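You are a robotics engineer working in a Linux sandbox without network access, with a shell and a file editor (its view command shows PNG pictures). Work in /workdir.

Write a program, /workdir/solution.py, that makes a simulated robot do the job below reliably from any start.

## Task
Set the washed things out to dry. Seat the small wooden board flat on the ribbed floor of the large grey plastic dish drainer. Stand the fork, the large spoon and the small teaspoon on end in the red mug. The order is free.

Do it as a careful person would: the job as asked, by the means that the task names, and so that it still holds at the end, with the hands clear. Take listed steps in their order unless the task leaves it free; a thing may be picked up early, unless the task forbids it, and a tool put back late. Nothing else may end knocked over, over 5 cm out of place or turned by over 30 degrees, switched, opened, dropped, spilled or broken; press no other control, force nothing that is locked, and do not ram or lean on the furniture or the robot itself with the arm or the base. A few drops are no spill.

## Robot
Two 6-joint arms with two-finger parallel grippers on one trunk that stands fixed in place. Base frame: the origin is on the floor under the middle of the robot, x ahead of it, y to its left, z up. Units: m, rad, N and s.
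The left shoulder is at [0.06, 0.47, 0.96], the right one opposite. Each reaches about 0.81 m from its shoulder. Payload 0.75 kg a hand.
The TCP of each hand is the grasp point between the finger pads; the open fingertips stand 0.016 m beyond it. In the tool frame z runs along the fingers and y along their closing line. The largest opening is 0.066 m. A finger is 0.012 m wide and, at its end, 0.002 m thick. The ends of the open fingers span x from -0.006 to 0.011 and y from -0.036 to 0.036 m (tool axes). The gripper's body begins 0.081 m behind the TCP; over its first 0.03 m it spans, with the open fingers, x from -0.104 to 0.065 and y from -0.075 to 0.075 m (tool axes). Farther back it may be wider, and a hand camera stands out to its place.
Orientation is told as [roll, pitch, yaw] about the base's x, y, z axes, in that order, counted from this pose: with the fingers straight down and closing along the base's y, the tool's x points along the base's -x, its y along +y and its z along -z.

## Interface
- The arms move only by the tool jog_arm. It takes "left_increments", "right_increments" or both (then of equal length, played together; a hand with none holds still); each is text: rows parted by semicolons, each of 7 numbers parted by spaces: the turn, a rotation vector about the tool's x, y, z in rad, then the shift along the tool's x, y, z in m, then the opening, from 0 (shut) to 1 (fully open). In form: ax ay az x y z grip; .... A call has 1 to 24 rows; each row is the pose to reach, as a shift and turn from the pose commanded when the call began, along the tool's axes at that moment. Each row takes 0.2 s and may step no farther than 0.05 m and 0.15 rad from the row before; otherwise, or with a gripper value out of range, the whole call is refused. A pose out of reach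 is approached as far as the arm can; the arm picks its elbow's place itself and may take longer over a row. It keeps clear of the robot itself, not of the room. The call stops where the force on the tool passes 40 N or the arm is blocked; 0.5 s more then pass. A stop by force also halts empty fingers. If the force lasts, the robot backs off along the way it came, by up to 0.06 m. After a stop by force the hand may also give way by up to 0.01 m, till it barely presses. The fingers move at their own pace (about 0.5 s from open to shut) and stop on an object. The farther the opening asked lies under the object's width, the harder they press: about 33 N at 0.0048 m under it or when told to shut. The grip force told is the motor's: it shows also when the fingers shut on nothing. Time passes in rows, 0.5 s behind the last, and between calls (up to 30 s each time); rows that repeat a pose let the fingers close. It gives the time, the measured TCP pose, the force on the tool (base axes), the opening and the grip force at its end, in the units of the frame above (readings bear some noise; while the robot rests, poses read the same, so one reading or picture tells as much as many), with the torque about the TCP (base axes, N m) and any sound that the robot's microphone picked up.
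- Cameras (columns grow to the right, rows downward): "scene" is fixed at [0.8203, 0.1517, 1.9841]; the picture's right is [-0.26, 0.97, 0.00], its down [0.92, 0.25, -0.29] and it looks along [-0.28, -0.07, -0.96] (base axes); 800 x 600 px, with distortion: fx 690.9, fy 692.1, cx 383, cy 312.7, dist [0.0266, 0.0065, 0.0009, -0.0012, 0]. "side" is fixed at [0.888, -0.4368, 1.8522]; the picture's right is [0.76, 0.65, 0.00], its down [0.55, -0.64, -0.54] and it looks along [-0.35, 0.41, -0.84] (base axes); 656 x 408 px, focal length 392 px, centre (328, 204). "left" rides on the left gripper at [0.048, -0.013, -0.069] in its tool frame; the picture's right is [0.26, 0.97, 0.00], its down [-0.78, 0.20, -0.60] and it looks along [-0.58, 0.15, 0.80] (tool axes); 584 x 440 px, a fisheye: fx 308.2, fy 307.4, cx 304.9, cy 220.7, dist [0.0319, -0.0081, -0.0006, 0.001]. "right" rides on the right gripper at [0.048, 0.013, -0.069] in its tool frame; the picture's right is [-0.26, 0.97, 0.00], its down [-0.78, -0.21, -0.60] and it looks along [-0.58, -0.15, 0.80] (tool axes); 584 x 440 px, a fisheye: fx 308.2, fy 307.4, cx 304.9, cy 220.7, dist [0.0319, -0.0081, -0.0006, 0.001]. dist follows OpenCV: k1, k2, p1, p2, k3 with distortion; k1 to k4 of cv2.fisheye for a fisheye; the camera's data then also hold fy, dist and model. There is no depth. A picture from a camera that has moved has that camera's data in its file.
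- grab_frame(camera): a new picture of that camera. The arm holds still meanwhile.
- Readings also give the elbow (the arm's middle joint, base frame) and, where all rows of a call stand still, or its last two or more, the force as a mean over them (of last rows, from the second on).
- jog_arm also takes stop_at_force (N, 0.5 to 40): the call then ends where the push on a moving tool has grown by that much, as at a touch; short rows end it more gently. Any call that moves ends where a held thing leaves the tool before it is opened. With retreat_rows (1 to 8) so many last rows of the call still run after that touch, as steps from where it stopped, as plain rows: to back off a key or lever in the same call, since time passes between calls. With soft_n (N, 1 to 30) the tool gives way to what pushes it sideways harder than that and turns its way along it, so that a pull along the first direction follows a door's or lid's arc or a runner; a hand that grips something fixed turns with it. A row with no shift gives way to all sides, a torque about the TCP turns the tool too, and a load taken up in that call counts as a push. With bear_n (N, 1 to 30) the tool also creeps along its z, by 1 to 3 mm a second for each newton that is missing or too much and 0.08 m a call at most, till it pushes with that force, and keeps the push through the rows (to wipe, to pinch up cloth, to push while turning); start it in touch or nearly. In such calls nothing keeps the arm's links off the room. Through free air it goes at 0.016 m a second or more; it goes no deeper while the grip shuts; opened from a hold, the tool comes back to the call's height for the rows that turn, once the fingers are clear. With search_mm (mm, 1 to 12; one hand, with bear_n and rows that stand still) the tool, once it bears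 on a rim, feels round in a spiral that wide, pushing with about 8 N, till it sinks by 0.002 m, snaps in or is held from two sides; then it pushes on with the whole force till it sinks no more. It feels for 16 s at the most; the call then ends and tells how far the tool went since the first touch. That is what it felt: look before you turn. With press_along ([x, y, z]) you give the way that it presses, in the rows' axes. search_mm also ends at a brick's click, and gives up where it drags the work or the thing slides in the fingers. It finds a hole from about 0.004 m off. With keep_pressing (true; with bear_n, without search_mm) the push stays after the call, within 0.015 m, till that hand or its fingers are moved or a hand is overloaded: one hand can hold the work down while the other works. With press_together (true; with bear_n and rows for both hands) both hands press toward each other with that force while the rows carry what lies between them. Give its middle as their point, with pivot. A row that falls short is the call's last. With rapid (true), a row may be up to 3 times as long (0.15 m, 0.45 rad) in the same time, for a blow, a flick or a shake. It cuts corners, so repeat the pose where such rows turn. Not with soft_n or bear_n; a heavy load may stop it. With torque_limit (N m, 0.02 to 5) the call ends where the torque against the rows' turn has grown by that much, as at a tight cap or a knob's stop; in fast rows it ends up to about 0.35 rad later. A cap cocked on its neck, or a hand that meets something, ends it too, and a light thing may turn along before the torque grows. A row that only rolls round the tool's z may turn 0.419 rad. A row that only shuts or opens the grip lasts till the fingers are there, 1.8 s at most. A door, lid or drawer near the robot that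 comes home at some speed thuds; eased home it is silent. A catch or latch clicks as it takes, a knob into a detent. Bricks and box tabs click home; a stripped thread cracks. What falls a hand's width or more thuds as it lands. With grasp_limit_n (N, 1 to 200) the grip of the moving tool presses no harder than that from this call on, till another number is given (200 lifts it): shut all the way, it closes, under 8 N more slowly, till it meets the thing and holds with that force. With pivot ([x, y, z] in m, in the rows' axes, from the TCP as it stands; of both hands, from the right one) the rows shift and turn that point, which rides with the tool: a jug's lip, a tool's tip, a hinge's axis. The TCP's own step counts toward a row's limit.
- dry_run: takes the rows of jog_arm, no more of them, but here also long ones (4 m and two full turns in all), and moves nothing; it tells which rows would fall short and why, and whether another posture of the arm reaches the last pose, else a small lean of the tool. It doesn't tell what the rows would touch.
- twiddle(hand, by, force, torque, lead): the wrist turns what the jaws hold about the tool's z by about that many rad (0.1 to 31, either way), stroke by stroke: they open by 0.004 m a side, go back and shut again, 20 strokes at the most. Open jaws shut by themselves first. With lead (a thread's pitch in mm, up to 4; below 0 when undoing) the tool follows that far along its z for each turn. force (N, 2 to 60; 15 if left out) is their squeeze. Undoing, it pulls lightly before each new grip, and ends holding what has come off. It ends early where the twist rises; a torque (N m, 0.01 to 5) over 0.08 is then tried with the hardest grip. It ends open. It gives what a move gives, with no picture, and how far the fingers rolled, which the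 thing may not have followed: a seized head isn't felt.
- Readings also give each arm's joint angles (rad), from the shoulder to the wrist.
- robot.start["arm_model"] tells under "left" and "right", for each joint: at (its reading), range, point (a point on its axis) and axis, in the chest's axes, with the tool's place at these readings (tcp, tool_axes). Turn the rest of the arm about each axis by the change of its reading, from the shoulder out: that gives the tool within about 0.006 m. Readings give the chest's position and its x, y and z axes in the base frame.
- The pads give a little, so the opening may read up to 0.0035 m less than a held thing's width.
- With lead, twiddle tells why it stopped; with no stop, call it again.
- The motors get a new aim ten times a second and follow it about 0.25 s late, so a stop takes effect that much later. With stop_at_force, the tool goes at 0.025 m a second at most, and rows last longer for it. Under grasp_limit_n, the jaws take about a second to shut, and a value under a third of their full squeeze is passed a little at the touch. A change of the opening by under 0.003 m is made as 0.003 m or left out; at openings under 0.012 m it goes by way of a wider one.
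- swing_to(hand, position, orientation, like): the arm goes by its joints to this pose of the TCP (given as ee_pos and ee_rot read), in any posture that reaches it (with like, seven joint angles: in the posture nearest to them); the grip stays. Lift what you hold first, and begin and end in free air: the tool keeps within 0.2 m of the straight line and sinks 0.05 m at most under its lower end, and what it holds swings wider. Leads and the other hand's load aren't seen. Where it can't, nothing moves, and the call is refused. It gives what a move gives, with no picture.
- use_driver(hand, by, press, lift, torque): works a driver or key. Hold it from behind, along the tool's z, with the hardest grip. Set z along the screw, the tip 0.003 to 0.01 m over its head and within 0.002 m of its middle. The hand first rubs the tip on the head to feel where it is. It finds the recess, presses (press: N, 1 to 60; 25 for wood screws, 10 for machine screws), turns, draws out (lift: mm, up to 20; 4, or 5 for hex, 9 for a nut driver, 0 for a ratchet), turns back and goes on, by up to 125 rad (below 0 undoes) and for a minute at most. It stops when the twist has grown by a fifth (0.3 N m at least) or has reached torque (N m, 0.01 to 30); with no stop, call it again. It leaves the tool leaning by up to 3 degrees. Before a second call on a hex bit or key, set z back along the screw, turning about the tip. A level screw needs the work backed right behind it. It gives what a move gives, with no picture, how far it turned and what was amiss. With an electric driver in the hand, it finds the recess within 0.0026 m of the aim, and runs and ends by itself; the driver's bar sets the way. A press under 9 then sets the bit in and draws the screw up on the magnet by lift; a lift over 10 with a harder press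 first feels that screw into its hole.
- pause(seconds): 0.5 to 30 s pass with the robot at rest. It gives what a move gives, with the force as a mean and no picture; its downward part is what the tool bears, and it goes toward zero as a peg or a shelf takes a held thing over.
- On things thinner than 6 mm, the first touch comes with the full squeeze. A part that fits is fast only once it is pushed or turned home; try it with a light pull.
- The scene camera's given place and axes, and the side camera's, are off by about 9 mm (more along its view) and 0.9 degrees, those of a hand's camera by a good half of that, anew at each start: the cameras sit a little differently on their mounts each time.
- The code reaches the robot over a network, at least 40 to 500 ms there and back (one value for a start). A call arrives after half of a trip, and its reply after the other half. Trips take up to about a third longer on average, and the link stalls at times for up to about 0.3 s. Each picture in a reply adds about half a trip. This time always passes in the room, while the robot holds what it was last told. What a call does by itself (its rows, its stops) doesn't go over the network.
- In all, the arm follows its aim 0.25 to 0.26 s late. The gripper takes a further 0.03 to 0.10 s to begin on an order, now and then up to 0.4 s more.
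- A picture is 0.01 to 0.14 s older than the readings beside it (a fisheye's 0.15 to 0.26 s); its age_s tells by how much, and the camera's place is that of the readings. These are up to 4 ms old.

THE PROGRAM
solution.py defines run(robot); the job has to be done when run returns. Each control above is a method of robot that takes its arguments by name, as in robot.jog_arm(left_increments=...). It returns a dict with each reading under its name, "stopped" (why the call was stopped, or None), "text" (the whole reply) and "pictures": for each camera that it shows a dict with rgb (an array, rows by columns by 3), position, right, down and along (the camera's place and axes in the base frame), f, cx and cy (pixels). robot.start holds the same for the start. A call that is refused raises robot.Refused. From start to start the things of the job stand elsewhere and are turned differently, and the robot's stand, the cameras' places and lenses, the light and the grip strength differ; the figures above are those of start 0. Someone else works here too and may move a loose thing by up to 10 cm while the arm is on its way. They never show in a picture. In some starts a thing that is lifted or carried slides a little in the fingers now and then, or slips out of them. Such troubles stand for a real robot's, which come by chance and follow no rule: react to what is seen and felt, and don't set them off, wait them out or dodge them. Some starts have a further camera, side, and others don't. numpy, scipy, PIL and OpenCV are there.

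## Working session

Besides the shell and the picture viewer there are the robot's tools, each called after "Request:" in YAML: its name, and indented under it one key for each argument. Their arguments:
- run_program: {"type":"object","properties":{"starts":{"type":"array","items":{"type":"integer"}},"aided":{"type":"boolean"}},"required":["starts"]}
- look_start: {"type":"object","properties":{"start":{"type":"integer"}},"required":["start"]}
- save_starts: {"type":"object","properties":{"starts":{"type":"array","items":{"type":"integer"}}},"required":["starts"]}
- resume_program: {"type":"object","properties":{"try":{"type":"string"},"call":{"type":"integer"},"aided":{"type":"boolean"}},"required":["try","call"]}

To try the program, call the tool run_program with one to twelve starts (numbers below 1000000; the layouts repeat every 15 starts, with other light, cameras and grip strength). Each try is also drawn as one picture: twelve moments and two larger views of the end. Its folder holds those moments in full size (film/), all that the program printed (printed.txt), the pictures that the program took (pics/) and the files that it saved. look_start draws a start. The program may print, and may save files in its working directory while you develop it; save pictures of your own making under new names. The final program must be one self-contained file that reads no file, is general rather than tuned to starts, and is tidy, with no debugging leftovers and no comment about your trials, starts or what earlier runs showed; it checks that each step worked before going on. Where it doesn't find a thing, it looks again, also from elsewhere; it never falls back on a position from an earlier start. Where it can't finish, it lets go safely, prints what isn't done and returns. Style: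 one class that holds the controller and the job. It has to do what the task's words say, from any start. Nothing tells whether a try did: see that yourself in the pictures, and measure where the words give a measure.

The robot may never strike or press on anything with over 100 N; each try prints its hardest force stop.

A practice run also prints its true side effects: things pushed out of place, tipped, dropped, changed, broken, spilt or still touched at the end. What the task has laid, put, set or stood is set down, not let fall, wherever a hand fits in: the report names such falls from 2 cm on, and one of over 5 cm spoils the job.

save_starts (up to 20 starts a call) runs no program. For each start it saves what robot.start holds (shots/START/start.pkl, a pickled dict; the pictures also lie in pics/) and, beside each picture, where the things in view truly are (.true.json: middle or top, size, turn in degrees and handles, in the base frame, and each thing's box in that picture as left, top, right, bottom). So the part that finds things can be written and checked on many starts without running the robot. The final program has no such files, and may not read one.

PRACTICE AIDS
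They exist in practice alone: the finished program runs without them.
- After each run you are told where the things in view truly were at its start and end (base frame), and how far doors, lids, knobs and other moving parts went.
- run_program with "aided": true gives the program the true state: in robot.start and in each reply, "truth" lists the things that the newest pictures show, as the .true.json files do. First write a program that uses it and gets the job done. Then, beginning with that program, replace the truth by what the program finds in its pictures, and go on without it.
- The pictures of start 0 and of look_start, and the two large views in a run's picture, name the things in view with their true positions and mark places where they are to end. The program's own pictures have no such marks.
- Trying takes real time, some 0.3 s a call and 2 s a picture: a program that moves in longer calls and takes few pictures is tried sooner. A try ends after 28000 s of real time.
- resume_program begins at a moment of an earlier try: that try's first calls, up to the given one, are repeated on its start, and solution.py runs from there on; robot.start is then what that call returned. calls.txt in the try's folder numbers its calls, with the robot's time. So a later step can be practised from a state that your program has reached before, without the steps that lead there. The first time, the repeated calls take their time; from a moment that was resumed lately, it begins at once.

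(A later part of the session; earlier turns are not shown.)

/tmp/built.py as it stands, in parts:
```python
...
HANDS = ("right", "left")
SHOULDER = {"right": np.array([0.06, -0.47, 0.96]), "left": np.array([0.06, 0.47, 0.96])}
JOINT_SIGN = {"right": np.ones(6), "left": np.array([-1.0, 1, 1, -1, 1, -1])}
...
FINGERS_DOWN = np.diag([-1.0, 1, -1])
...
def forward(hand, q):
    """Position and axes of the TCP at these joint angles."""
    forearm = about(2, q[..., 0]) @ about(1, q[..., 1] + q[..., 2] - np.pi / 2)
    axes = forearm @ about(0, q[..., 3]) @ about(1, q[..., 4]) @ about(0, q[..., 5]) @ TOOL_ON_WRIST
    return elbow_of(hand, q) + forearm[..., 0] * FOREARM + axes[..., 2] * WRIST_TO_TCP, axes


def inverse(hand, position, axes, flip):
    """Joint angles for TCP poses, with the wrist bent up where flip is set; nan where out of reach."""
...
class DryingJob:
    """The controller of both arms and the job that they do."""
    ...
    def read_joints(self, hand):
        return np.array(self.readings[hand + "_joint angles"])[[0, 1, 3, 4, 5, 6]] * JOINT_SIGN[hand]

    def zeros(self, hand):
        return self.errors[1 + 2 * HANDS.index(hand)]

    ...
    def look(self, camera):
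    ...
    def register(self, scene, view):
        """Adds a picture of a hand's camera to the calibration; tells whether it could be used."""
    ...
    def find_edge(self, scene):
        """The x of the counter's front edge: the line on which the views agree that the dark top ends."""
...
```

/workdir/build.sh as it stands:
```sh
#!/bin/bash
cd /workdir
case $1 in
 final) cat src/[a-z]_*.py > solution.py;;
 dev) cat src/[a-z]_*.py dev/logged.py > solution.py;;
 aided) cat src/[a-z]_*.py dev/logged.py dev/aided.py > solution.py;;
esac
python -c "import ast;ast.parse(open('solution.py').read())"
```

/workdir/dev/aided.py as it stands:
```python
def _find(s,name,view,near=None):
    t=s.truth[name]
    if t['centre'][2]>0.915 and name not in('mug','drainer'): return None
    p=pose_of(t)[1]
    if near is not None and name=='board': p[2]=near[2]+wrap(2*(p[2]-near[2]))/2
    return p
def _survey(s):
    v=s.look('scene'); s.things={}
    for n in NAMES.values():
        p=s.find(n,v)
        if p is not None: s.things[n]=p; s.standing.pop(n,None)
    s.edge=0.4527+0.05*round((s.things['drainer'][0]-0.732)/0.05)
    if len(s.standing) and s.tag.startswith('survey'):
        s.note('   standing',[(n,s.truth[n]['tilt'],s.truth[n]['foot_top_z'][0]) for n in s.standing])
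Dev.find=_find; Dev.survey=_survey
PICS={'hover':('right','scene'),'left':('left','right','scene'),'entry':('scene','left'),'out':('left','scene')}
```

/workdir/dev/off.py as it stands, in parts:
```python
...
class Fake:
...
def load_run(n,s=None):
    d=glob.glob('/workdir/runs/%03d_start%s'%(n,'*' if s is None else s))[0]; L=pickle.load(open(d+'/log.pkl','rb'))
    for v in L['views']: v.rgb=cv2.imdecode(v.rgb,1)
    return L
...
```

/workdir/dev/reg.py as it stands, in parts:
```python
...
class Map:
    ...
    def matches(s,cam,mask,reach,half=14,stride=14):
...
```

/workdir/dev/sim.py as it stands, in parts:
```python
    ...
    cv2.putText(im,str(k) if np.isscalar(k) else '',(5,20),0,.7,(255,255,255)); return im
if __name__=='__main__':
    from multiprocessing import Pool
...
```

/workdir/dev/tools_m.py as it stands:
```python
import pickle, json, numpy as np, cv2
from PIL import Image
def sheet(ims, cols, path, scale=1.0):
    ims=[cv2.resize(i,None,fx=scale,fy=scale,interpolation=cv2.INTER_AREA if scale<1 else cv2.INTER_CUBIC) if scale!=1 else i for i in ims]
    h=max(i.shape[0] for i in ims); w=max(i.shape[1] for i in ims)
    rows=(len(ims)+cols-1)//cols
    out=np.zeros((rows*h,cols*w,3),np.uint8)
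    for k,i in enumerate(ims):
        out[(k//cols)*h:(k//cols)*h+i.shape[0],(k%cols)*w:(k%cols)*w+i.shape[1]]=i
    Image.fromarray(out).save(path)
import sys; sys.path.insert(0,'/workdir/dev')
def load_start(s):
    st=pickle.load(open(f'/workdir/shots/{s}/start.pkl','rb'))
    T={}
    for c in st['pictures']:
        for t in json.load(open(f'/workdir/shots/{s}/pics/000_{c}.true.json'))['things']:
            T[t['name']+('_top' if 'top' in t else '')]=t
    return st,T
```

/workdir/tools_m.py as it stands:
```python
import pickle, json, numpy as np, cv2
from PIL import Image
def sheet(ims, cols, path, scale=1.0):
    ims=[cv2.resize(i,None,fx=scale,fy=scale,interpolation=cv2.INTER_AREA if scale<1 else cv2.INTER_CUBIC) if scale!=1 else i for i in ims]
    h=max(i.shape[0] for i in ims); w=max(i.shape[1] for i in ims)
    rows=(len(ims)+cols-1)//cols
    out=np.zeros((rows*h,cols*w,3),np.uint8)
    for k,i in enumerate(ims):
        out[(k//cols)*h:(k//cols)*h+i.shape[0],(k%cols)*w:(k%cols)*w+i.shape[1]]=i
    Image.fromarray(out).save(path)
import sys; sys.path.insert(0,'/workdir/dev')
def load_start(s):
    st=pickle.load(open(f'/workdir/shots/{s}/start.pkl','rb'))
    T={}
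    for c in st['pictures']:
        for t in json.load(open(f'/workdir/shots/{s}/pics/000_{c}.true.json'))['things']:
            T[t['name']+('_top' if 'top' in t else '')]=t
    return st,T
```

Request:
run_program:
  starts: [41,42,43,44,45,46,47,48]
  aided: false

```text
start 41: the program ran to its end; ended at 186 s after 120 calls; force stops 0; side effects: none; picture: runs/026_start41/film.png
truly, at the start (base frame, m): small board middle [0.525, 0.037, 0.904], turned -150.0 degrees; plastic dish drainer top [0.702, 0.315, 0.92], turned -96.0 degrees; teaspoon middle [0.498, -0.33, 0.904], turned -137.0 degrees; mug top [0.522, -0.143, 0.905], turned 148.0 degrees; fork middle [0.528, -0.522, 0.904], turned 50.0 degrees; dessert spoon middle [0.619, -0.163, 0.904], turned -1.0 degrees; mug middle [0.507, -0.134, 0.946], turned 148.0 degrees; dishwasher power button middle [0.404, -0.225, 0.776], slid to -0.0 (shut 0.0, open 0.003); dishwasher start button middle [0.407, -0.18, 0.753], slid to -0.0 (shut 0.0, open 0.003); dishwasher half load button middle [0.409, -0.142, 0.753], slid to -0.0 (shut 0.0, open 0.003); dishwasher cancel button middle [0.412, -0.105, 0.753], slid to -0.0 (shut 0.0, open 0.003); plastic dish drainer middle [0.732, 0.312, 0.949], turned -96.0 degrees; draining mat middle [0.755, 0.46, 0.906], turned -92.0 degrees; drip towel middle [0.755, 0.46, 0.902], turned -92.0 degrees; wire dish rack middle [0.732, 0.668, 0.948], turned -96.0 degrees; dishwasher programme dial middle [0.414, 0.02, 0.772], turned to -0.0 degrees (shut 0.0, open 120.0)
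truly, at the end (base frame, m): small board middle [0.525, 0.037, 0.904], turned -150.0 degrees; plastic dish drainer top [0.702, 0.315, 0.92], turned -96.0 degrees; teaspoon middle [0.498, -0.33, 0.904], turned -137.0 degrees; mug top [0.522, -0.143, 0.905], turned 148.0 degrees; fork middle [0.528, -0.522, 0.904], turned 50.0 degrees; dessert spoon middle [0.619, -0.163, 0.904], turned -1.0 degrees; mixer bottle cap middle [0.237, -0.786, 1.208], turned -140.0 degrees; sports bottle cap middle [0.08, -0.76, 1.106], turned -170.0 degrees; mixer bottle middle [0.237, -0.786, 1.056], turned -140.0 degrees; sports bottle middle [0.08, -0.76, 1.001], turned -170.0 degrees; mixer bottle middle [0.347, -0.838, 1.056], turned -152.0 degrees; mixer bottle middle [0.11, -0.87, 1.056], turned -160.0 degrees; drink bottle cap middle [0.426, -0.858, 1.127], turned -150.0 degrees; sports bottle cap middle [0.487, -0.821, 1.106], turned -145.0 degrees; sports bottle cap middle [0.546, -0.785, 1.106], turned 150.0 degrees
truly, parts that move: dishwasher power button slides from 0 (shut) to 3 (open) mm: -0 at the start, -0 to -0 on the way, -0 at the end; dishwasher start button slides from 0 (shut) to 3 (open) mm: -0 at the start, -0 to -0 on the way, -0 at the end; dishwasher half load button slides from 0 (shut) to 3 (open) mm: -0 at the start, -0 to -0 on the way, -0 at the end; dishwasher cancel button slides from 0 (shut) to 3 (open) mm: -0 at the start, -0 to -0 on the way, -0 at the end; dishwasher programme dial turns from 0 (shut) to 120 (open) degrees: -0 at the start, -0 to -0 on the way, -0 at the end
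Not done: the teaspoon isn't known to stand in the mug; the large spoon isn't known to stand in the mug; the fork isn't known to stand in the mug; the board isn't seen to lie flat in the drainer

start 42: the program ran to its end; ended at 351 s after 192 calls; force stops 0; side effects: none; picture: runs/026_start42/film.png
truly, at the start (base frame, m): small board middle [0.579, 0.076, 0.904], turned -146.0 degrees; plastic dish drainer top [0.702, 0.365, 0.92], turned -96.0 degrees; teaspoon middle [0.51, -0.27, 0.904], turned -90.0 degrees; fork middle [0.552, -0.445, 0.904], turned 110.0 degrees; dessert spoon middle [0.52, -0.05, 0.904], turned -90.0 degrees; mug middle [0.587, -0.159, 0.946], turned -9.0 degrees; dishwasher power button middle [0.404, -0.175, 0.776], slid to -0.0 (shut 0.0, open 0.003); dishwasher start button middle [0.407, -0.13, 0.753], slid to -0.0 (shut 0.0, open 0.003); dishwasher half load button middle [0.409, -0.092, 0.753], slid to -0.0 (shut 0.0, open 0.003); dishwasher cancel button middle [0.412, -0.055, 0.753], slid to -0.0 (shut 0.0, open 0.003)
truly, at the end (base frame, m): small board middle [0.718, 0.35, 0.924], turned 165.0 degrees; plastic dish drainer top [0.702, 0.365, 0.92], turned -96.0 degrees; teaspoon middle [0.576, -0.137, 0.97], turned 138.0 degrees; mug top [0.57, -0.156, 0.905], turned -9.0 degrees; fork middle [0.565, -0.167, 1.002], turned 156.0 degrees; dessert spoon middle [0.598, -0.146, 0.997], turned 112.0 degrees; mixer bottle middle [0.237, -0.736, 1.056], turned -140.0 degrees; sports bottle middle [0.08, -0.71, 1.001], turned -170.0 degrees; mixer bottle cap middle [0.347, -0.788, 1.208], turned -152.0 degrees; mixer bottle middle [0.347, -0.788, 1.056], turned -152.0 degrees; mixer bottle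 middle [0.11, -0.82, 1.056], turned -160.0 degrees; sports bottle cap middle [0.487, -0.771, 1.106], turned -145.0 degrees; sports bottle cap middle [0.547, -0.735, 1.106], turned 150.0 degrees; sports bottle cap middle [0.3, -0.88, 1.106], turned 180.0 degrees; drink bottle middle [0.427, -0.808, 1.011], turned -150.0 degrees; sports bottle middle [0.487, -0.771, 1.001], turned -145.0 degrees
truly, parts that move: dishwasher power button slides from 0 (shut) to 3 (open) mm: -0 at the start, -0 to -0 on the way, -0 at the end; dishwasher start button slides from 0 (shut) to 3 (open) mm: -0 at the start, -0 to -0 on the way, -0 at the end; dishwasher half load button slides from 0 (shut) to 3 (open) mm: -0 at the start, -0 to -0 on the way, -0 at the end; dishwasher cancel button slides from 0 (shut) to 3 (open) mm: -0 at the start, -0 to -0 on the way, -0 at the end; dishwasher programme dial turns from 0 (shut) to 120 (open) degrees: -0 at the start, -0 to -0 on the way, -0 at the end
Done: the board and the cutlery are set out to dry.

start 43: the program ran to its end; ended at 346 s after 207 calls; force stops 0; side effects: none; picture: runs/026_start43/film.png
truly, at the start (base frame, m): small board middle [0.523, 0.025, 0.904], turned 151.0 degrees; plastic dish drainer top [0.702, 0.315, 0.92], turned -96.0 degrees; teaspoon middle [0.611, -0.359, 0.904], turned 43.0 degrees; fork middle [0.621, -0.491, 0.904], turned 113.0 degrees; dessert spoon middle [0.589, -0.106, 0.904], turned -99.0 degrees; mug middle [0.573, -0.228, 0.946], turned -171.0 degrees; dishwasher power button middle [0.404, -0.225, 0.776], slid to -0.0 (shut 0.0, open 0.003); dishwasher start button middle [0.407, -0.18, 0.753], slid to -0.0 (shut 0.0, open 0.003); dishwasher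 half load button middle [0.409, -0.142, 0.753], slid to -0.0 (shut 0.0, open 0.003); dishwasher cancel button middle [0.412, -0.105, 0.753], slid to -0.0 (shut 0.0, open 0.003); plastic dish drainer middle [0.732, 0.312, 0.949], turned -96.0 degrees; draining mat middle [0.755, 0.46, 0.906], turned -92.0 degrees; drip towel middle [0.755, 0.46, 0.902], turned -92.0 degrees; wire dish rack middle [0.732, 0.668, 0.948], turned -96.0 degrees; dishwasher programme dial middle [0.414, 0.02, 0.772], turned to -0.0 degrees (shut 0.0, open 120.0)
truly, at the end (base frame, m): small board middle [0.725, 0.314, 0.924], turned 177.0 degrees; plastic dish drainer top [0.702, 0.315, 0.92], turned -96.0 degrees; teaspoon middle [0.596, -0.219, 0.972], turned 127.0 degrees; fork middle [0.578, -0.257, 1.0], turned 162.0 degrees; dessert spoon middle [0.612, -0.22, 0.997], turned 103.0 degrees; mixer bottle middle [0.237, -0.786, 1.056], turned -140.0 degrees; sports bottle middle [0.08, -0.76, 1.001], turned -170.0 degrees; mixer bottle middle [0.347, -0.838, 1.056], turned -152.0 degrees; sports bottle cap middle [0.487, -0.821, 1.106], turned -145.0 degrees; drink bottle cap middle [0.426, -0.858, 1.127], turned -150.0 degrees; mixer bottle middle [0.11, -0.87, 1.056], turned -160.0 degrees; sports bottle cap middle [0.546, -0.785, 1.106], turned 150.0 degrees
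truly, parts that move: dishwasher power button slides from 0 (shut) to 3 (open) mm: -0 at the start, -0 to -0 on the way, -0 at the end; dishwasher start button slides from 0 (shut) to 3 (open) mm: -0 at the start, -0 to -0 on the way, -0 at the end; dishwasher half load button slides from 0 (shut) to 3 (open) mm: -0 at the start, -0 to -0 on the way, -0 at the end; dishwasher cancel button slides from 0 (shut) to 3 (open) mm: -0 at the start, -0 to -0 on the way, -0 at the end; dishwasher programme dial turns from 0 (shut) to 120 (open) degrees: -0 at the start, -0 to -0 on the way, -0 at the end; dishwasher door turns from 0 (shut) to 88 (open) degrees: -0 at the start, -0 to -0 on the way, -0 at the end
Done: the board and the cutlery are set out to dry.

start 44: the program ran to its end; ended at 306 s after 182 calls; force stops 0; side effects: none; picture: runs/026_start44/film.png
truly, at the start (base frame, m): small board middle [0.575, 0.103, 0.904], turned -4.0 degrees; plastic dish drainer top [0.752, 0.365, 0.92], turned -96.0 degrees; teaspoon middle [0.585, -0.332, 0.904], turned -141.0 degrees; mug top [0.639, -0.193, 0.905], turned 70.0 degrees; fork middle [0.566, -0.469, 0.904], turned -65.0 degrees; dessert spoon middle [0.576, -0.036, 0.904], turned 88.0 degrees; dishwasher power button middle [0.454, -0.175, 0.776], slid to -0.0 (shut 0.0, open 0.003); mug middle [0.645, -0.177, 0.946], turned 70.0 degrees; dishwasher start button middle [0.457, -0.13, 0.753], slid to -0.0 (shut 0.0, open 0.003); dishwasher half load button middle [0.459, -0.092, 0.753], slid to -0.0 (shut 0.0, open 0.003)
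truly, at the end (base frame, m): small board middle [0.791, 0.357, 0.924], turned -8.0 degrees; plastic dish drainer top [0.752, 0.365, 0.92], turned -96.0 degrees; teaspoon middle [0.653, -0.185, 0.967], turned 139.0 degrees; mug top [0.639, -0.193, 0.905], turned 70.0 degrees; fork middle [0.608, -0.185, 1.002], turned 76.0 degrees; dessert spoon middle [0.652, -0.181, 0.986], turned -42.0 degrees; mixer bottle cap middle [0.287, -0.736, 1.208], turned -140.0 degrees; mixer bottle middle [0.287, -0.736, 1.056], turned -140.0 degrees; sports bottle middle [0.13, -0.71, 1.001], turned -170.0 degrees; mixer bottle middle [0.397, -0.788, 1.056], turned -152.0 degrees; mixer bottle middle [0.16, -0.82, 1.056], turned -160.0 degrees; sports bottle cap middle [0.35, -0.88, 1.106], turned 180.0 degrees; drink bottle middle [0.477, -0.808, 1.011], turned -150.0 degrees; sports bottle cap middle [0.597, -0.735, 1.106], turned 150.0 degrees; sports bottle middle [0.537, -0.771, 1.001], turned -145.0 degrees
truly, parts that move: dishwasher power button slides from 0 (shut) to 3 (open) mm: -0 at the start, -0 to -0 on the way, -0 at the end; dishwasher start button slides from 0 (shut) to 3 (open) mm: -0 at the start, -0 to -0 on the way, -0 at the end; dishwasher half load button slides from 0 (shut) to 3 (open) mm: -0 at the start, -0 to -0 on the way, -0 at the end; dishwasher cancel button slides from 0 (shut) to 3 (open) mm: -0 at the start, -0 to -0 on the way, -0 at the end; dishwasher programme dial turns from 0 (shut) to 120 (open) degrees: -0 at the start, -0 to -0 on the way, -0 at the end; dishwasher door turns from 0 (shut) to 88 (open) degrees: -0 at the start, -0 to -0 on the way, -0 at the end
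Done: the board and the cutlery are set out to dry.

start 45: the program ran to its end; ended at 327 s after 177 calls; force stops 0; side effects: none; picture: runs/026_start45/film.png
truly, at the start (base frame, m): small board middle [0.521, 0.016, 0.904], turned 6.0 degrees; plastic dish drainer top [0.702, 0.315, 0.92], turned -96.0 degrees; teaspoon middle [0.51, -0.32, 0.904], turned -90.0 degrees; mug top [0.545, -0.21, 0.905], turned -109.0 degrees; fork middle [0.519, -0.438, 0.904], turned 92.0 degrees; dessert spoon middle [0.555, -0.104, 0.904], turned -78.0 degrees; mug middle [0.539, -0.226, 0.946], turned -109.0 degrees; dishwasher programme dial middle [0.414, 0.02, 0.772], turned to -0.0 degrees (shut 0.0, open 120.0); dishwasher power button middle [0.404, -0.225, 0.776], slid to -0.0 (shut 0.0, open 0.003); dishwasher start button middle [0.407, -0.18, 0.753], slid to -0.0 (shut 0.0, open 0.003); dishwasher half load button middle [0.409, -0.142, 0.753], slid to -0.0 (shut 0.0, open 0.003)
truly, at the end (base frame, m): small board middle [0.73, 0.314, 0.924], turned -6.0 degrees; plastic dish drainer top [0.702, 0.315, 0.92], turned -96.0 degrees; teaspoon middle [0.556, -0.202, 0.971], turned 131.0 degrees; mug top [0.545, -0.21, 0.905], turned -109.0 degrees; fork middle [0.533, -0.239, 1.002], turned 155.0 degrees; dessert spoon middle [0.573, -0.2, 0.997], turned 112.0 degrees; mixer bottle middle [0.237, -0.786, 1.056], turned -140.0 degrees; sports bottle middle [0.08, -0.76, 1.001], turned -170.0 degrees; mixer bottle cap middle [0.347, -0.838, 1.208], turned -152.0 degrees; mixer bottle middle [0.347, -0.838, 1.056], turned -152.0 degrees; mixer bottle middle [0.11, -0.87, 1.056], turned -160.0 degrees; sports bottle cap middle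 [0.487, -0.821, 1.106], turned -145.0 degrees; sports bottle cap middle [0.547, -0.785, 1.106], turned 150.0 degrees
truly, parts that move: dishwasher programme dial turns from 0 (shut) to 120 (open) degrees: -0 at the start, -0 to -0 on the way, -0 at the end; dishwasher power button slides from 0 (shut) to 3 (open) mm: -0 at the start, -0 to -0 on the way, -0 at the end; dishwasher start button slides from 0 (shut) to 3 (open) mm: -0 at the start, -0 to -0 on the way, -0 at the end; dishwasher half load button slides from 0 (shut) to 3 (open) mm: -0 at the start, -0 to -0 on the way, -0 at the end; dishwasher cancel button slides from 0 (shut) to 3 (open) mm: -0 at the start, -0 to -0 on the way, -0 at the end; dishwasher door turns from 0 (shut) to 88 (open) degrees: -0 at the start, -0 to -0 on the way, -0 at the end
Done: the board and the cutlery are set out to dry.

start 46: the program ran to its end; ended at 406 s after 201 calls; force stops 0; side effects: none; picture: runs/026_start46/film.png
truly, at the start (base frame, m): small board middle [0.538, 0.039, 0.904], turned 160.0 degrees; plastic dish drainer top [0.702, 0.315, 0.92], turned -96.0 degrees; teaspoon middle [0.561, -0.303, 0.904], turned 77.0 degrees; fork middle [0.544, -0.424, 0.904], turned -118.0 degrees; dessert spoon middle [0.52, -0.1, 0.904], turned -90.0 degrees; mug middle [0.505, -0.196, 0.946], turned -166.0 degrees; dishwasher power button middle [0.404, -0.225, 0.776], slid to -0.0 (shut 0.0, open 0.003); dishwasher programme dial middle [0.414, 0.02, 0.772], turned to -0.0 degrees (shut 0.0, open 120.0); dishwasher start button middle [0.407, -0.18, 0.753], slid to -0.0 (shut 0.0, open 0.003); dishwasher half load button middle [0.409, -0.142, 0.753], slid to -0.0 (shut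 0.0, open 0.003); dishwasher cancel button middle [0.412, -0.105, 0.753], slid to -0.0 (shut 0.0, open 0.003)
truly, at the end (base frame, m): small board middle [0.732, 0.313, 0.924], turned 178.0 degrees; plastic dish drainer top [0.702, 0.315, 0.92], turned -96.0 degrees; teaspoon middle [0.531, -0.178, 0.972], turned 138.0 degrees; fork middle [0.496, -0.215, 1.0], turned 127.0 degrees; dessert spoon middle [0.541, -0.17, 0.997], turned 141.0 degrees; mixer bottle middle [0.237, -0.786, 1.056], turned -140.0 degrees; sports bottle middle [0.08, -0.76, 1.001], turned -170.0 degrees; mixer bottle middle [0.347, -0.838, 1.056], turned -152.0 degrees; mixer bottle middle [0.11, -0.87, 1.056], turned -160.0 degrees; drink bottle cap middle [0.427, -0.858, 1.127], turned -150.0 degrees; sports bottle cap middle [0.487, -0.821, 1.106], turned -145.0 degrees; mug middle [0.505, -0.196, 0.946], turned -166.0 degrees
truly, parts that move: dishwasher power button slides from 0 (shut) to 3 (open) mm: -0 at the start, -0 to -0 on the way, -0 at the end; dishwasher programme dial turns from 0 (shut) to 120 (open) degrees: -0 at the start, -0 to -0 on the way, -0 at the end; dishwasher start button slides from 0 (shut) to 3 (open) mm: -0 at the start, -0 to -0 on the way, -0 at the end; dishwasher half load button slides from 0 (shut) to 3 (open) mm: -0 at the start, -0 to -0 on the way, -0 at the end; dishwasher cancel button slides from 0 (shut) to 3 (open) mm: -0 at the start, -0 to -0 on the way, -0 at the end; dishwasher door turns from 0 (shut) to 88 (open) degrees: -0 at the start, -0 to -0 on the way, -0 at the end
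Done: the board and the cutlery are set out to dry.

start 47: the program ran to its end; ended at 442 s after 221 calls; force stops 0; side effects: none; picture: runs/026_start47/film.png
truly, at the start (base frame, m): small board middle [0.524, 0.042, 0.904], turned -30.0 degrees; plastic dish drainer top [0.702, 0.315, 0.92], turned -96.0 degrees; teaspoon middle [0.613, -0.311, 0.904], turned 110.0 degrees; mug top [0.51, -0.21, 0.905], turned 0.0 degrees; fork middle [0.524, -0.45, 0.904], turned 143.0 degrees; dessert spoon middle [0.639, -0.102, 0.904], turned 101.0 degrees; mug middle [0.527, -0.21, 0.946], turned 0.0 degrees; dishwasher power button middle [0.404, -0.225, 0.776], slid to -0.0 (shut 0.0, open 0.003); dishwasher start button middle [0.407, -0.18, 0.753], slid to -0.0 (shut 0.0, open 0.003); plastic dish drainer middle [0.732, 0.312, 0.949], turned -96.0 degrees; dishwasher half load button middle [0.409, -0.142, 0.753], slid to -0.0 (shut 0.0, open 0.003); draining mat middle [0.755, 0.46, 0.906], turned -92.0 degrees; drip towel middle [0.755, 0.46, 0.902], turned -92.0 degrees; dishwasher cancel button middle [0.412, -0.105, 0.753], slid to -0.0 (shut 0.0, open 0.003); wire dish rack middle [0.732, 0.668, 0.948], turned -96.0 degrees
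truly, at the end (base frame, m): small board middle [0.732, 0.313, 0.924], turned -2.0 degrees; plastic dish drainer top [0.702, 0.315, 0.92], turned -96.0 degrees; teaspoon middle [0.53, -0.203, 0.97], turned 118.0 degrees; mug top [0.51, -0.21, 0.905], turned 0.0 degrees; fork middle [0.487, -0.233, 1.002], turned 134.0 degrees; dessert spoon middle [0.534, -0.209, 0.988], turned -46.0 degrees; mixer bottle middle [0.237, -0.786, 1.056], turned -140.0 degrees; sports bottle middle [0.08, -0.76, 1.001], turned -170.0 degrees; mixer bottle cap middle [0.347, -0.838, 1.208], turned -152.0 degrees; mixer bottle middle [0.347, -0.838, 1.056], turned -152.0 degrees; mug middle [0.527, -0.21, 0.946], turned 0.0 degrees; sports bottle cap middle [0.487, -0.821, 1.106], turned -145.0 degrees; drink bottle cap middle [0.427, -0.858, 1.127], turned -150.0 degrees; mixer bottle middle [0.11, -0.87, 1.056], turned -160.0 degrees
truly, parts that move: dishwasher power button slides from 0 (shut) to 3 (open) mm: -0 at the start, -0 to -0 on the way, -0 at the end; dishwasher start button slides from 0 (shut) to 3 (open) mm: -0 at the start, -0 to -0 on the way, -0 at the end; dishwasher half load button slides from 0 (shut) to 3 (open) mm: -0 at the start, -0 to -0 on the way, -0 at the end; dishwasher cancel button slides from 0 (shut) to 3 (open) mm: -0 at the start, -0 to -0 on the way, -0 at the end; dishwasher programme dial turns from 0 (shut) to 120 (open) degrees: -0 at the start, -0 to -0 on the way, -0 at the end; dishwasher door turns from 0 (shut) to 88 (open) degrees: -0 at the start, -0 to -0 on the way, -0 at the end
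Done: the board and the cutlery are set out to dry.

start 48: the program ran to its end; ended at 397 s after 235 calls; force stops 0; side effects: none; picture: runs/026_start48/film.png
truly, at the start (base frame, m): small board middle [0.557, 0.042, 0.904], turned 71.0 degrees; plastic dish drainer top [0.702, 0.315, 0.92], turned -96.0 degrees; teaspoon middle [0.618, -0.287, 0.904], turned -94.0 degrees; mug top [0.489, -0.183, 0.905], turned 5.0 degrees; fork middle [0.565, -0.463, 0.904], turned -137.0 degrees; dessert spoon middle [0.538, -0.091, 0.904], turned -82.0 degrees; mug middle [0.506, -0.181, 0.946], turned 5.0 degrees; dishwasher power button middle [0.404, -0.225, 0.776], slid to -0.0 (shut 0.0, open 0.003); dishwasher programme dial middle [0.414, 0.02, 0.772], turned to -0.0 degrees (shut 0.0, open 120.0); dishwasher start button middle [0.407, -0.18, 0.753], slid to -0.0 (shut 0.0, open 0.003); dishwasher half load button middle [0.409, -0.142, 0.753], slid to -0.0 (shut 0.0, open 0.003); dishwasher cancel button middle [0.412, -0.105, 0.753], slid to -0.0 (shut 0.0, open 0.003)
truly, at the end (base frame, m): small board middle [0.72, 0.312, 0.924], turned 89.0 degrees; plastic dish drainer top [0.702, 0.315, 0.92], turned -96.0 degrees; teaspoon middle [0.504, -0.166, 0.971], turned 126.0 degrees; fork middle [0.476, -0.214, 1.002], turned 159.0 degrees; dessert spoon middle [0.499, -0.161, 0.994], turned 132.0 degrees; mixer bottle middle [0.237, -0.786, 1.056], turned -140.0 degrees; sports bottle middle [0.08, -0.76, 1.001], turned -170.0 degrees; mixer bottle middle [0.347, -0.838, 1.056], turned -152.0 degrees; sports bottle cap middle [0.487, -0.821, 1.106], turned -145.0 degrees; drink bottle cap middle [0.427, -0.858, 1.127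], turned -150.0 degrees; mixer bottle middle [0.11, -0.87, 1.056], turned -160.0 degrees; sports bottle cap middle [0.547, -0.785, 1.106], turned 150.0 degrees; mug middle [0.506, -0.181, 0.946], turned 5.0 degrees
truly, parts that move: dishwasher power button slides from 0 (shut) to 3 (open) mm: -0 at the start, -0 to -0 on the way, -0 at the end; dishwasher programme dial turns from 0 (shut) to 120 (open) degrees: -0 at the start, -0 to -0 on the way, -0 at the end; dishwasher start button slides from 0 (shut) to 3 (open) mm: -0 at the start, -0 to -0 on the way, -0 at the end; dishwasher half load button slides from 0 (shut) to 3 (open) mm: -0 at the start, -0 to -0 on the way, -0 at the end; dishwasher cancel button slides from 0 (shut) to 3 (open) mm: -0 at the start, -0 to -0 on the way, -0 at the end
Setback: the board isn't where it was
Done: the board and the cutlery are set out to dry.
```

```bash
cd /workdir; cat runs/026_start41/printed.txt | cut -c1-200; ls runs/026_start41 runs/026_start41/pics | head -60 | tr '\n' ' '; cut -c1-70 runs/026_start41/calls.txt | head -12
```

```text
Not done: the teaspoon isn't known to stand in the mug; the large spoon isn't known to stand in the mug; the fork isn't known to stand in the mug; the board isn't seen to lie flat in the drainer
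runs/026_start41: calls.txt film film.png pics printed.txt solution.py  runs/026_start41/pics: 000_left.json 000_left.png 000_right.json 000_right.png 000_scene.json 000_scene.png 000_side.json 000_side.png 003_scene.json 003_scene.png 006_right.json 006_right.png 010_right.json 010_right.png 014_right.json 014_right.png 019_right.json 019_right.png 022_right.json 022_right.png 026_right.json 026_right.png 030_right.json 030_right.png 033_right.json 033_right.png 038_right.json 038_right.png 043_right.json 043_right.png 047_right.json 047_right.png 050_right.json 050_right.png 054_right.json 054_right.png 058_right.json 058_right.png 061_right.json 061_right.png 065_right.json 065_right.png 070_right.json 070_right.png 074_right.json 074_right.png 079_left.json 079_left.png 083_left.json 083_left.png 087_left.json 1 1.8 s swing_to
2 3.3 s swing_to
3 3.5 s grab_frame
4 5.5 s swing_to
5 6.7 s pause
6 6.9 s grab_frame
7 9.9 s swing_to
8 11.1 s pause
9 11.3 s grab_frame
10 14.3 s swing_to
11 15.5 s pause
12 15.7 s grab_frame
```

View /workdir/runs/026_start41/film.png

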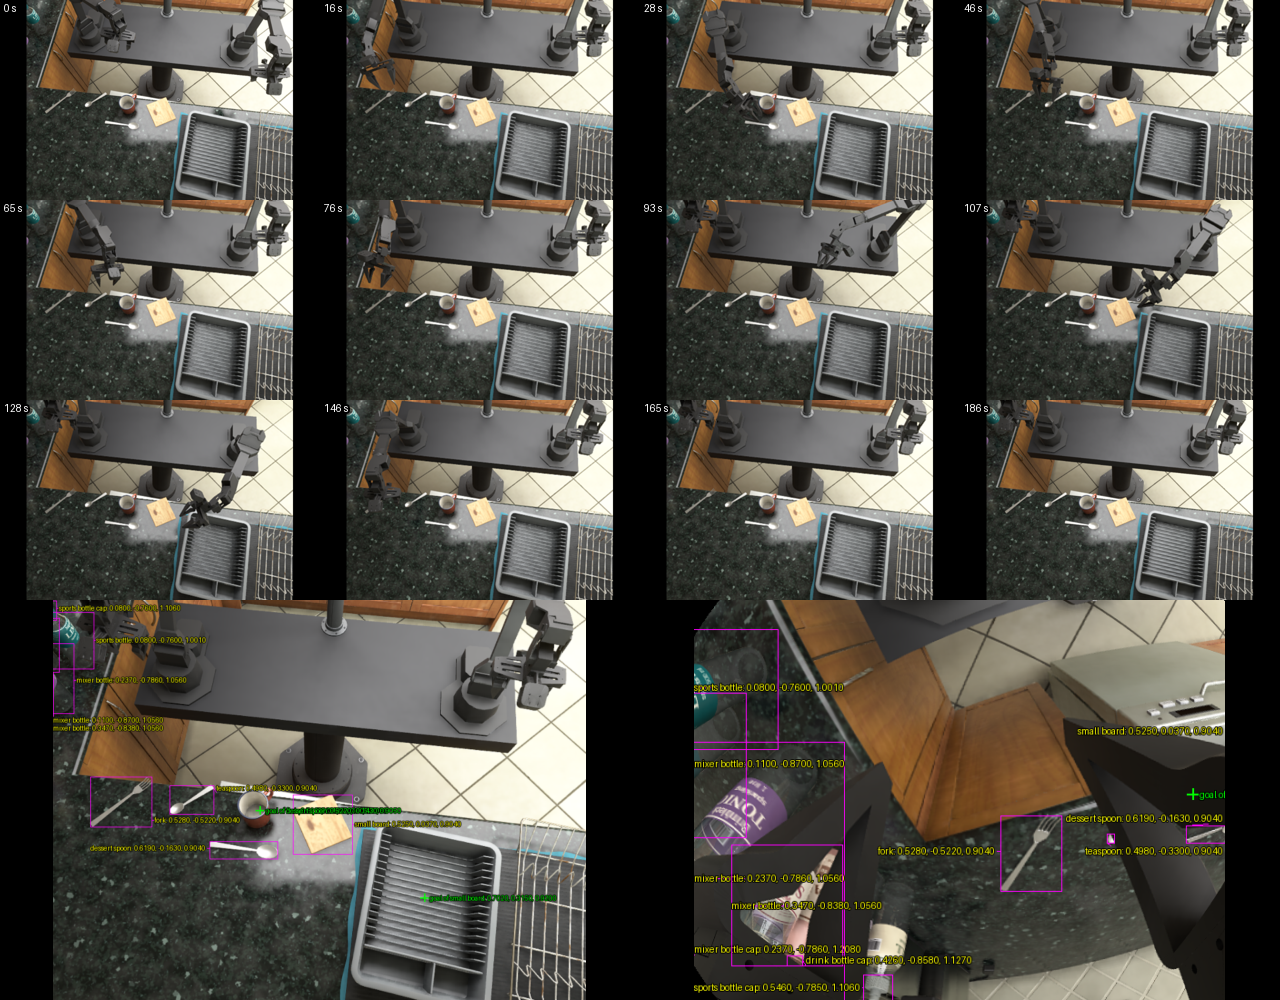

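```bash
cd /workdir; cp solution.py /workdir/dev/final_v1.py; ./build.sh dev; cat runs/026_start48/printed.txt; for d in runs/026_* runs/025_* runs/024_*; do echo $d $(ls $d/pics | grep png | grep -v '^000' | awk -F'[_.]' 'BEGIN{s=0} $2=="scene"{s++} s==1&&$2!="scene"{c[$2]++} END{print c["right"],c["left"]}'); done
```

```text
Setback: the board isn't where it was
Done: the board and the cutlery are set out to dry.
runs/026_start41 18 10
runs/026_start42 7 7
runs/026_start43 7 7
runs/026_start44 7 7
runs/026_start45 7 7
runs/026_start46 7 7
runs/026_start47 7 7
runs/026_start48 7 7
runs/025_start32 7 7
runs/025_start34 7 7
runs/025_start35 7 7
runs/025_start36 7 7
runs/025_start37 7 7
runs/025_start38 7 7
runs/025_start39 7 7
runs/025_start40 7 7
runs/024_start30 7 7
runs/024_start31 7 7
runs/024_start33 7 7
```

Request:
run_program:
  starts: [41]
  aided: true

```text
start 41: the program ran to its end; ended at 327 s after 189 calls; force stops 0; side effects: none; picture: runs/027_start41/film.png
truly, at the start (base frame, m): small board middle [0.525, 0.037, 0.904], turned -150.0 degrees; plastic dish drainer top [0.702, 0.315, 0.92], turned -96.0 degrees; teaspoon middle [0.498, -0.33, 0.904], turned -137.0 degrees; mug top [0.522, -0.143, 0.905], turned 148.0 degrees; fork middle [0.528, -0.522, 0.904], turned 50.0 degrees; dessert spoon middle [0.619, -0.163, 0.904], turned -1.0 degrees; mug middle [0.507, -0.134, 0.946], turned 148.0 degrees; dishwasher power button middle [0.404, -0.225, 0.776], slid to -0.0 (shut 0.0, open 0.003); dishwasher start button middle [0.407, -0.18, 0.753], slid to -0.0 (shut 0.0, open 0.003); dishwasher half load button middle [0.409, -0.142, 0.753], slid to -0.0 (shut 0.0, open 0.003); dishwasher cancel button middle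 [0.412, -0.105, 0.753], slid to -0.0 (shut 0.0, open 0.003); plastic dish drainer middle [0.732, 0.312, 0.949], turned -96.0 degrees; draining mat middle [0.755, 0.46, 0.906], turned -92.0 degrees; drip towel middle [0.755, 0.46, 0.902], turned -92.0 degrees; wire dish rack middle [0.732, 0.668, 0.948], turned -96.0 degrees; dishwasher programme dial middle [0.414, 0.02, 0.772], turned to -0.0 degrees (shut 0.0, open 120.0)
truly, at the end (base frame, m): small board middle [0.736, 0.313, 0.924], turned 169.0 degrees; plastic dish drainer top [0.702, 0.315, 0.92], turned -96.0 degrees; teaspoon middle [0.531, -0.135, 0.971], turned 133.0 degrees; fork middle [0.493, -0.156, 1.002], turned 113.0 degrees; dessert spoon middle [0.548, -0.133, 0.997], turned 112.0 degrees; sports bottle cap middle [0.08, -0.76, 1.106], turned -170.0 degrees; mixer bottle middle [0.237, -0.786, 1.056], turned -140.0 degrees; sports bottle middle [0.08, -0.76, 1.001], turned -170.0 degrees; mixer bottle middle [0.347, -0.838, 1.056], turned -152.0 degrees; mixer bottle middle [0.11, -0.87, 1.056], turned -160.0 degrees; sports bottle cap middle [0.487, -0.821, 1.106], turned -145.0 degrees
truly, parts that move: dishwasher power button slides from 0 (shut) to 3 (open) mm: -0 at the start, -0 to -0 on the way, -0 at the end; dishwasher start button slides from 0 (shut) to 3 (open) mm: -0 at the start, -0 to -0 on the way, -0 at the end; dishwasher half load button slides from 0 (shut) to 3 (open) mm: -0 at the start, -0 to -0 on the way, -0 at the end; dishwasher cancel button slides from 0 (shut) to 3 (open) mm: -0 at the start, -0 to -0 on the way, -0 at the end; dishwasher programme dial turns from 0 (shut) to 120 (open) degrees: -0 at the start, -0 to -0 on the way, -0 at the end; dishwasher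 door turns from 0 (shut) to 88 (open) degrees: -0 at the start, -0 to -0 on the way, -0 at the end
```

```bash
cd /workdir; cat runs/026_start41/pics/006_right.json; echo; ls runs/027_start41/pics | grep png | head -24 | tr '\n' ' '; head -8 runs/027_start41/notes.txt | cut -c1-200; tail -1 runs/027_start41/notes.txt
```

```text
{"position": [0.3964, -0.1939, 1.0968], "right": [-0.1862, 0.9528, -0.2396], "down": [0.364, 0.2934, 0.884], "along": [0.9126, 0.0774, -0.4014], "f": 308.2, "cx": 304.9, "cy": 220.7, "fy": 307.4, "dist": [0.0319, -0.0081, -0.0006, 0.001], "model": "fisheye", "age_s": 0.183}
000_left.png 000_right.png 000_scene.png 000_side.png 003_scene.png 006_right.png 010_right.png 014_right.png 019_right.png 022_right.png 028_right.png 031_right.png 036_left.png 040_left.png 044_left.png 048_left.png 052_left.png 055_left.png 059_left.png 062_scene.png 067_left.png 071_left.png 085_scene.png 094_scene.png 0 0s calibrate 
49 77s survey 
50 77s    errs edge 0.4530 dr[-5 10  1] mu[1 1 2] bo[-2  3  1] la[1 2 0] fo[ 5  0 -1] te[2 0 0]
50 77s draw board l[-0.04, 0.0, 0.0]
68 116s survey 
69 116s pinch  [0.0, -0.17, 1.57]
81 140s lay 
92 164s    board out [0.736, 0.313, 0.924] 0 0.92  -10.2
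189 327s END cpu 59 [ 2.612  0.356 -0.725 -6.4   -0.252  1.78 ] [-0.567 -0.259  0.479  3.036  0.64  -1.778]
```

```bash
cd /workdir; export PYTHONPATH=$PYTHONPATH:/workdir; cat > dev/replay.py <<'E'
"rebuilds the calibration views of a run without a log, from its pictures"
import tools_m,os
from off import *
REF=load_run(27,41); MOUNT={}
for v in REF['views']:
    if v.camera in HANDS and v.camera not in MOUNT:
        p,A=forward(v.camera,v.joints); MOUNT[v.camera]=((v.told[0]-p)@A,A.T@v.told[1])
PARK={h:inverse(h,SHOULDER[h]+[.18,0,.18],FINGERS_DOWN,False) for h in HANDS}
def shots(d):
    out=[]
    for f in sorted(glob.glob(d+'/pics/*.png')):
        n,c=os.path.basename(f)[:-4].split('_')
        if n=='000': continue
        if c=='scene' and out: break
        P=json.load(open(f[:-4]+'.json')); P['rgb']=np.array(Image.open(f).convert('RGB')); q=dict(PARK)
        if c in HANDS:
            u,_,vt=np.linalg.svd(np.array([P['right'],P['down'],P['along']]).T); A=u@vt@MOUNT[c][1].T
            q[c]=inverse(c,np.array(P['position'])-A@MOUNT[c][0],A,False)
        R={h+'_joint angles':np.insert(q[h]*JOINT_SIGN[h],2,0) for h in HANDS}; R.update({h+'_width':.066 for h in HANDS}); R['pictures']={c:P}
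        out.append((int(n),c,R))
    return out
def view_of(j,c,R): j.robot.pic=R; j.readings=R; return j.look(c)
if __name__=='__main__':
  for d in sys.argv[1:]:
    S=shots(d); j=DryingJob(Fake(S[0][2])); scene=view_of(j,*S[0][1:])
    for n,c,R in S[1:]:
        v=view_of(j,c,R); ok=j.register(scene,v)
        print(n,c,ok,len(j.matches[-1][1]) if ok else '',(j.errors[0]*[1000,1000,1000,57,57,57]).round(),(j.zeros(c)*57).round(1),(j.errors[2+2*HANDS.index(c)]*[1000,1000,1000,57,57,57]).round())
    print('edge',j.find_edge(scene))
E
python dev/replay.py runs/026_start41 runs/027_start41
```

```text
6 right True 22 [  1. -10.  -0.  -3.  -0.   1.] [ 0.1 -0.  -0.1 -1.3  3.1  2.5] [-2.  2. -3.  0.  0.  0.]
10 right False  [  1. -10.  -0.  -3.  -0.   1.] [ 0.1 -0.  -0.1 -1.3  3.1  2.5] [-2.  2. -3.  0.  0.  0.]
14 right False  [  1. -10.  -0.  -3.  -0.   1.] [ 0.1 -0.  -0.1 -1.3  3.1  2.5] [-2.  2. -3.  0.  0.  0.]
19 right False  [  1. -10.  -0.  -3.  -0.   1.] [ 0.1 -0.  -0.1 -1.3  3.1  2.5] [-2.  2. -3.  0.  0.  0.]
22 right False  [  1. -10.  -0.  -3.  -0.   1.] [ 0.1 -0.  -0.1 -1.3  3.1  2.5] [-2.  2. -3.  0.  0.  0.]
26 right False  [  1. -10.  -0.  -3.  -0.   1.] [ 0.1 -0.  -0.1 -1.3  3.1  2.5] [-2.  2. -3.  0.  0.  0.]
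30 right False  [  1. -10.  -0.  -3.  -0.   1.] [ 0.1 -0.  -0.1 -1.3  3.1  2.5] [-2.  2. -3.  0.  0.  0.]
33 right False  [  1. -10.  -0.  -3.  -0.   1.] [ 0.1 -0.  -0.1 -1.3  3.1  2.5] [-2.  2. -3.  0.  0.  0.]
38 right False  [  1. -10.  -0.  -3.  -0.   1.] [ 0.1 -0.  -0.1 -1.3  3.1  2.5] [-2.  2. -3.  0.  0.  0.]
43 right False  [  1. -10.  -0.  -3.  -0.   1.] [ 0.1 -0.  -0.1 -1.3  3.1  2.5] [-2.  2. -3.  0.  0.  0.]
47 right False  [  1. -10.  -0.  -3.  -0.   1.] [ 0.1 -0.  -0.1 -1.3  3.1  2.5] [-2.  2. -3.  0.  0.  0.]
50 right True 50 [22. -2.  7. -1. -1.  1.] [ 0.   0.  -4.8 -2.7  9.3 -0.5] [-50.  35.  30.  -3.  -2.  -0.]
54 right False  [22. -2.  7. -1. -1.  1.] [ 0.   0.  -4.8 -2.7  9.3 -0.5] [-50.  35.  30.  -3.  -2.  -0.]
58 right False  [22. -2.  7. -1. -1.  1.] [ 0.   0.  -4.8 -2.7  9.3 -0.5] [-50.  35.  30.  -3.  -2.  -0.]
61 right False  [22. -2.  7. -1. -1.  1.] [ 0.   0.  -4.8 -2.7  9.3 -0.5] [-50.  35.  30.  -3.  -2.  -0.]
65 right False  [22. -2.  7. -1. -1.  1.] [ 0.   0.  -4.8 -2.7  9.3 -0.5] [-50.  35.  30.  -3.  -2.  -0.]
70 right False  [22. -2.  7. -1. -1.  1.] [ 0.   0.  -4.8 -2.7  9.3 -0.5] [-50.  35.  30.  -3.  -2.  -0.]
74 right False  [22. -2.  7. -1. -1.  1.] [ 0.   0.  -4.8 -2.7  9.3 -0.5] [-50.  35.  30.  -3.  -2.  -0.]
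79 left False  [22. -2.  7. -1. -1.  1.] [0. 0. 0. 0. 0. 0.] [0. 0. 0. 0. 0. 0.]
83 left False  [22. -2.  7. -1. -1.  1.] [0. 0. 0. 0. 0. 0.] [0. 0. 0. 0. 0. 0.]
87 left True 50 [ 9.  6. 15.  0. -0.  1.] [-0.2  0.1  0.   3.5  0.1 -2.9] [-16.  -1.   1.  -0.   0.  -0.]
90 left True 50 [ 5.  8. 17.  0. -0.  1.] [ 0.9 -0.   0.1  3.   0.8 -1.6] [-9. -6.  0. -0.  0. -0.]
95 left True 50 [ 1. 14.  6.  0.  0.  1.] [ 0.6 -0.   0.2  3.   0.7 -1.6] [-0. -1. -2. -0. -0. -0.]
99 left True 50 [ 0. 16.  6.  0.  0.  0.] [ 0.6 -0.   0.2  3.   0.8 -1.5] [ 1.  1. -3. -0. -0. -0.]
102 left True 50 [ 0. 23.  4.  0.  0.  1.] [ 0.6 -0.2  0.4  3.   0.7 -1.7] [ 1.  1. -3. -0. -0. -0.]
106 left True 50 [-0. 26. -0. -0.  0.  1.] [ 0.5 -0.2  0.5  3.   0.7 -1.7] [ 1.  0. -2. -0. -0. -0.]
110 left True 50 [-1. 25. -1. -0.  0.  1.] [ 0.5 -0.2  0.4  3.   0.7 -1.7] [ 1.  0. -2. -0. -0. -0.]
113 left True 50 [-2. 25. -2. -0.  0.  1.] [ 0.5 -0.3  0.5  3.1  0.7 -1.7] [ 1.  0. -2. -0. -0. -0.]
edge 0.46350000000000013
6 right False  [0. 0. 0. 0. 0. 0.] [0. 0. 0. 0. 0. 0.] [0. 0. 0. 0. 0. 0.]
10 right True 50 [-7. -2.  1. -0.  0. -0.] [ 0.9 -0.1 -0.1 -6.7 -0.   0.2] [-3. -2. -4.  0.  0.  0.]
14 right True 50 [-4.  1.  0. -0.  0. -1.] [ 2.  -0.2 -0.3 -6.4 -0.4  1.7] [-1. -3. -2. -0.  0.  0.]
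19 right True 50 [-4.  0. -1. -0.  0. -1.] [ 2.  -0.  -0.5 -6.4 -0.3  1.6] [-1. -2. -2.  0.  0.  0.]
22 right True 50 [-0.  3.  3. -0.  0. -1.] [ 2.   0.4 -0.8 -6.4 -0.2  1.7] [-1. -1. -4.  0.  0.  0.]
28 right True 50 [-3.  1.  3. -0.  0. -1.] [ 1.9  0.5 -0.9 -6.4 -0.2  1.7] [-1. -1. -4.  0.  0.  0.]
31 right True 50 [-4.  1.  2. -0.  0. -1.] [ 2.   0.5 -0.8 -6.4 -0.2  1.7] [-1. -1. -3.  0.  0.  0.]
36 left True 50 [-4.  2.  2. -0.  0. -1.] [-0.3  0.  -0.1  2.8  0.5 -1.2] [-2. -5. -0. -0. -0. -0.]
40 left True 50 [-5.  4.  3. -0.  0. -1.] [-0.7  0.2 -0.3  2.9  0.8 -1.5] [-1. -1. -0. -0. -0. -0.]
44 left True 50 [-5.  5.  4.  0.  0. -0.] [-0.6  0.1 -0.   3.1  0.7 -1.8] [-0. -1. -2. -0. -0. -0.]
48 left True 50 [-7.  7.  2. -0.  0. -0.] [-0.6 -0.2  0.4  3.   0.6 -1.8] [ 0. -2. -2. -0.  0. -0.]
52 left True 50 [-7.  9.  2. -0.  0. -0.] [-0.6 -0.2  0.4  3.   0.6 -1.8] [ 1. -1. -2. -0. -0. -0.]
55 left True 50 [-8.  9.  2. -0.  0. -0.] [-0.6 -0.2  0.4  3.   0.6 -1.8] [ 1. -0. -2. -0. -0. -0.]
59 left True 50 [-8.  9.  2. -0.  0. -0.] [-0.5 -0.2  0.5  3.   0.6 -1.8] [ 1.  0. -2. -0. -0. -0.]
edge 0.4530000000000001
```

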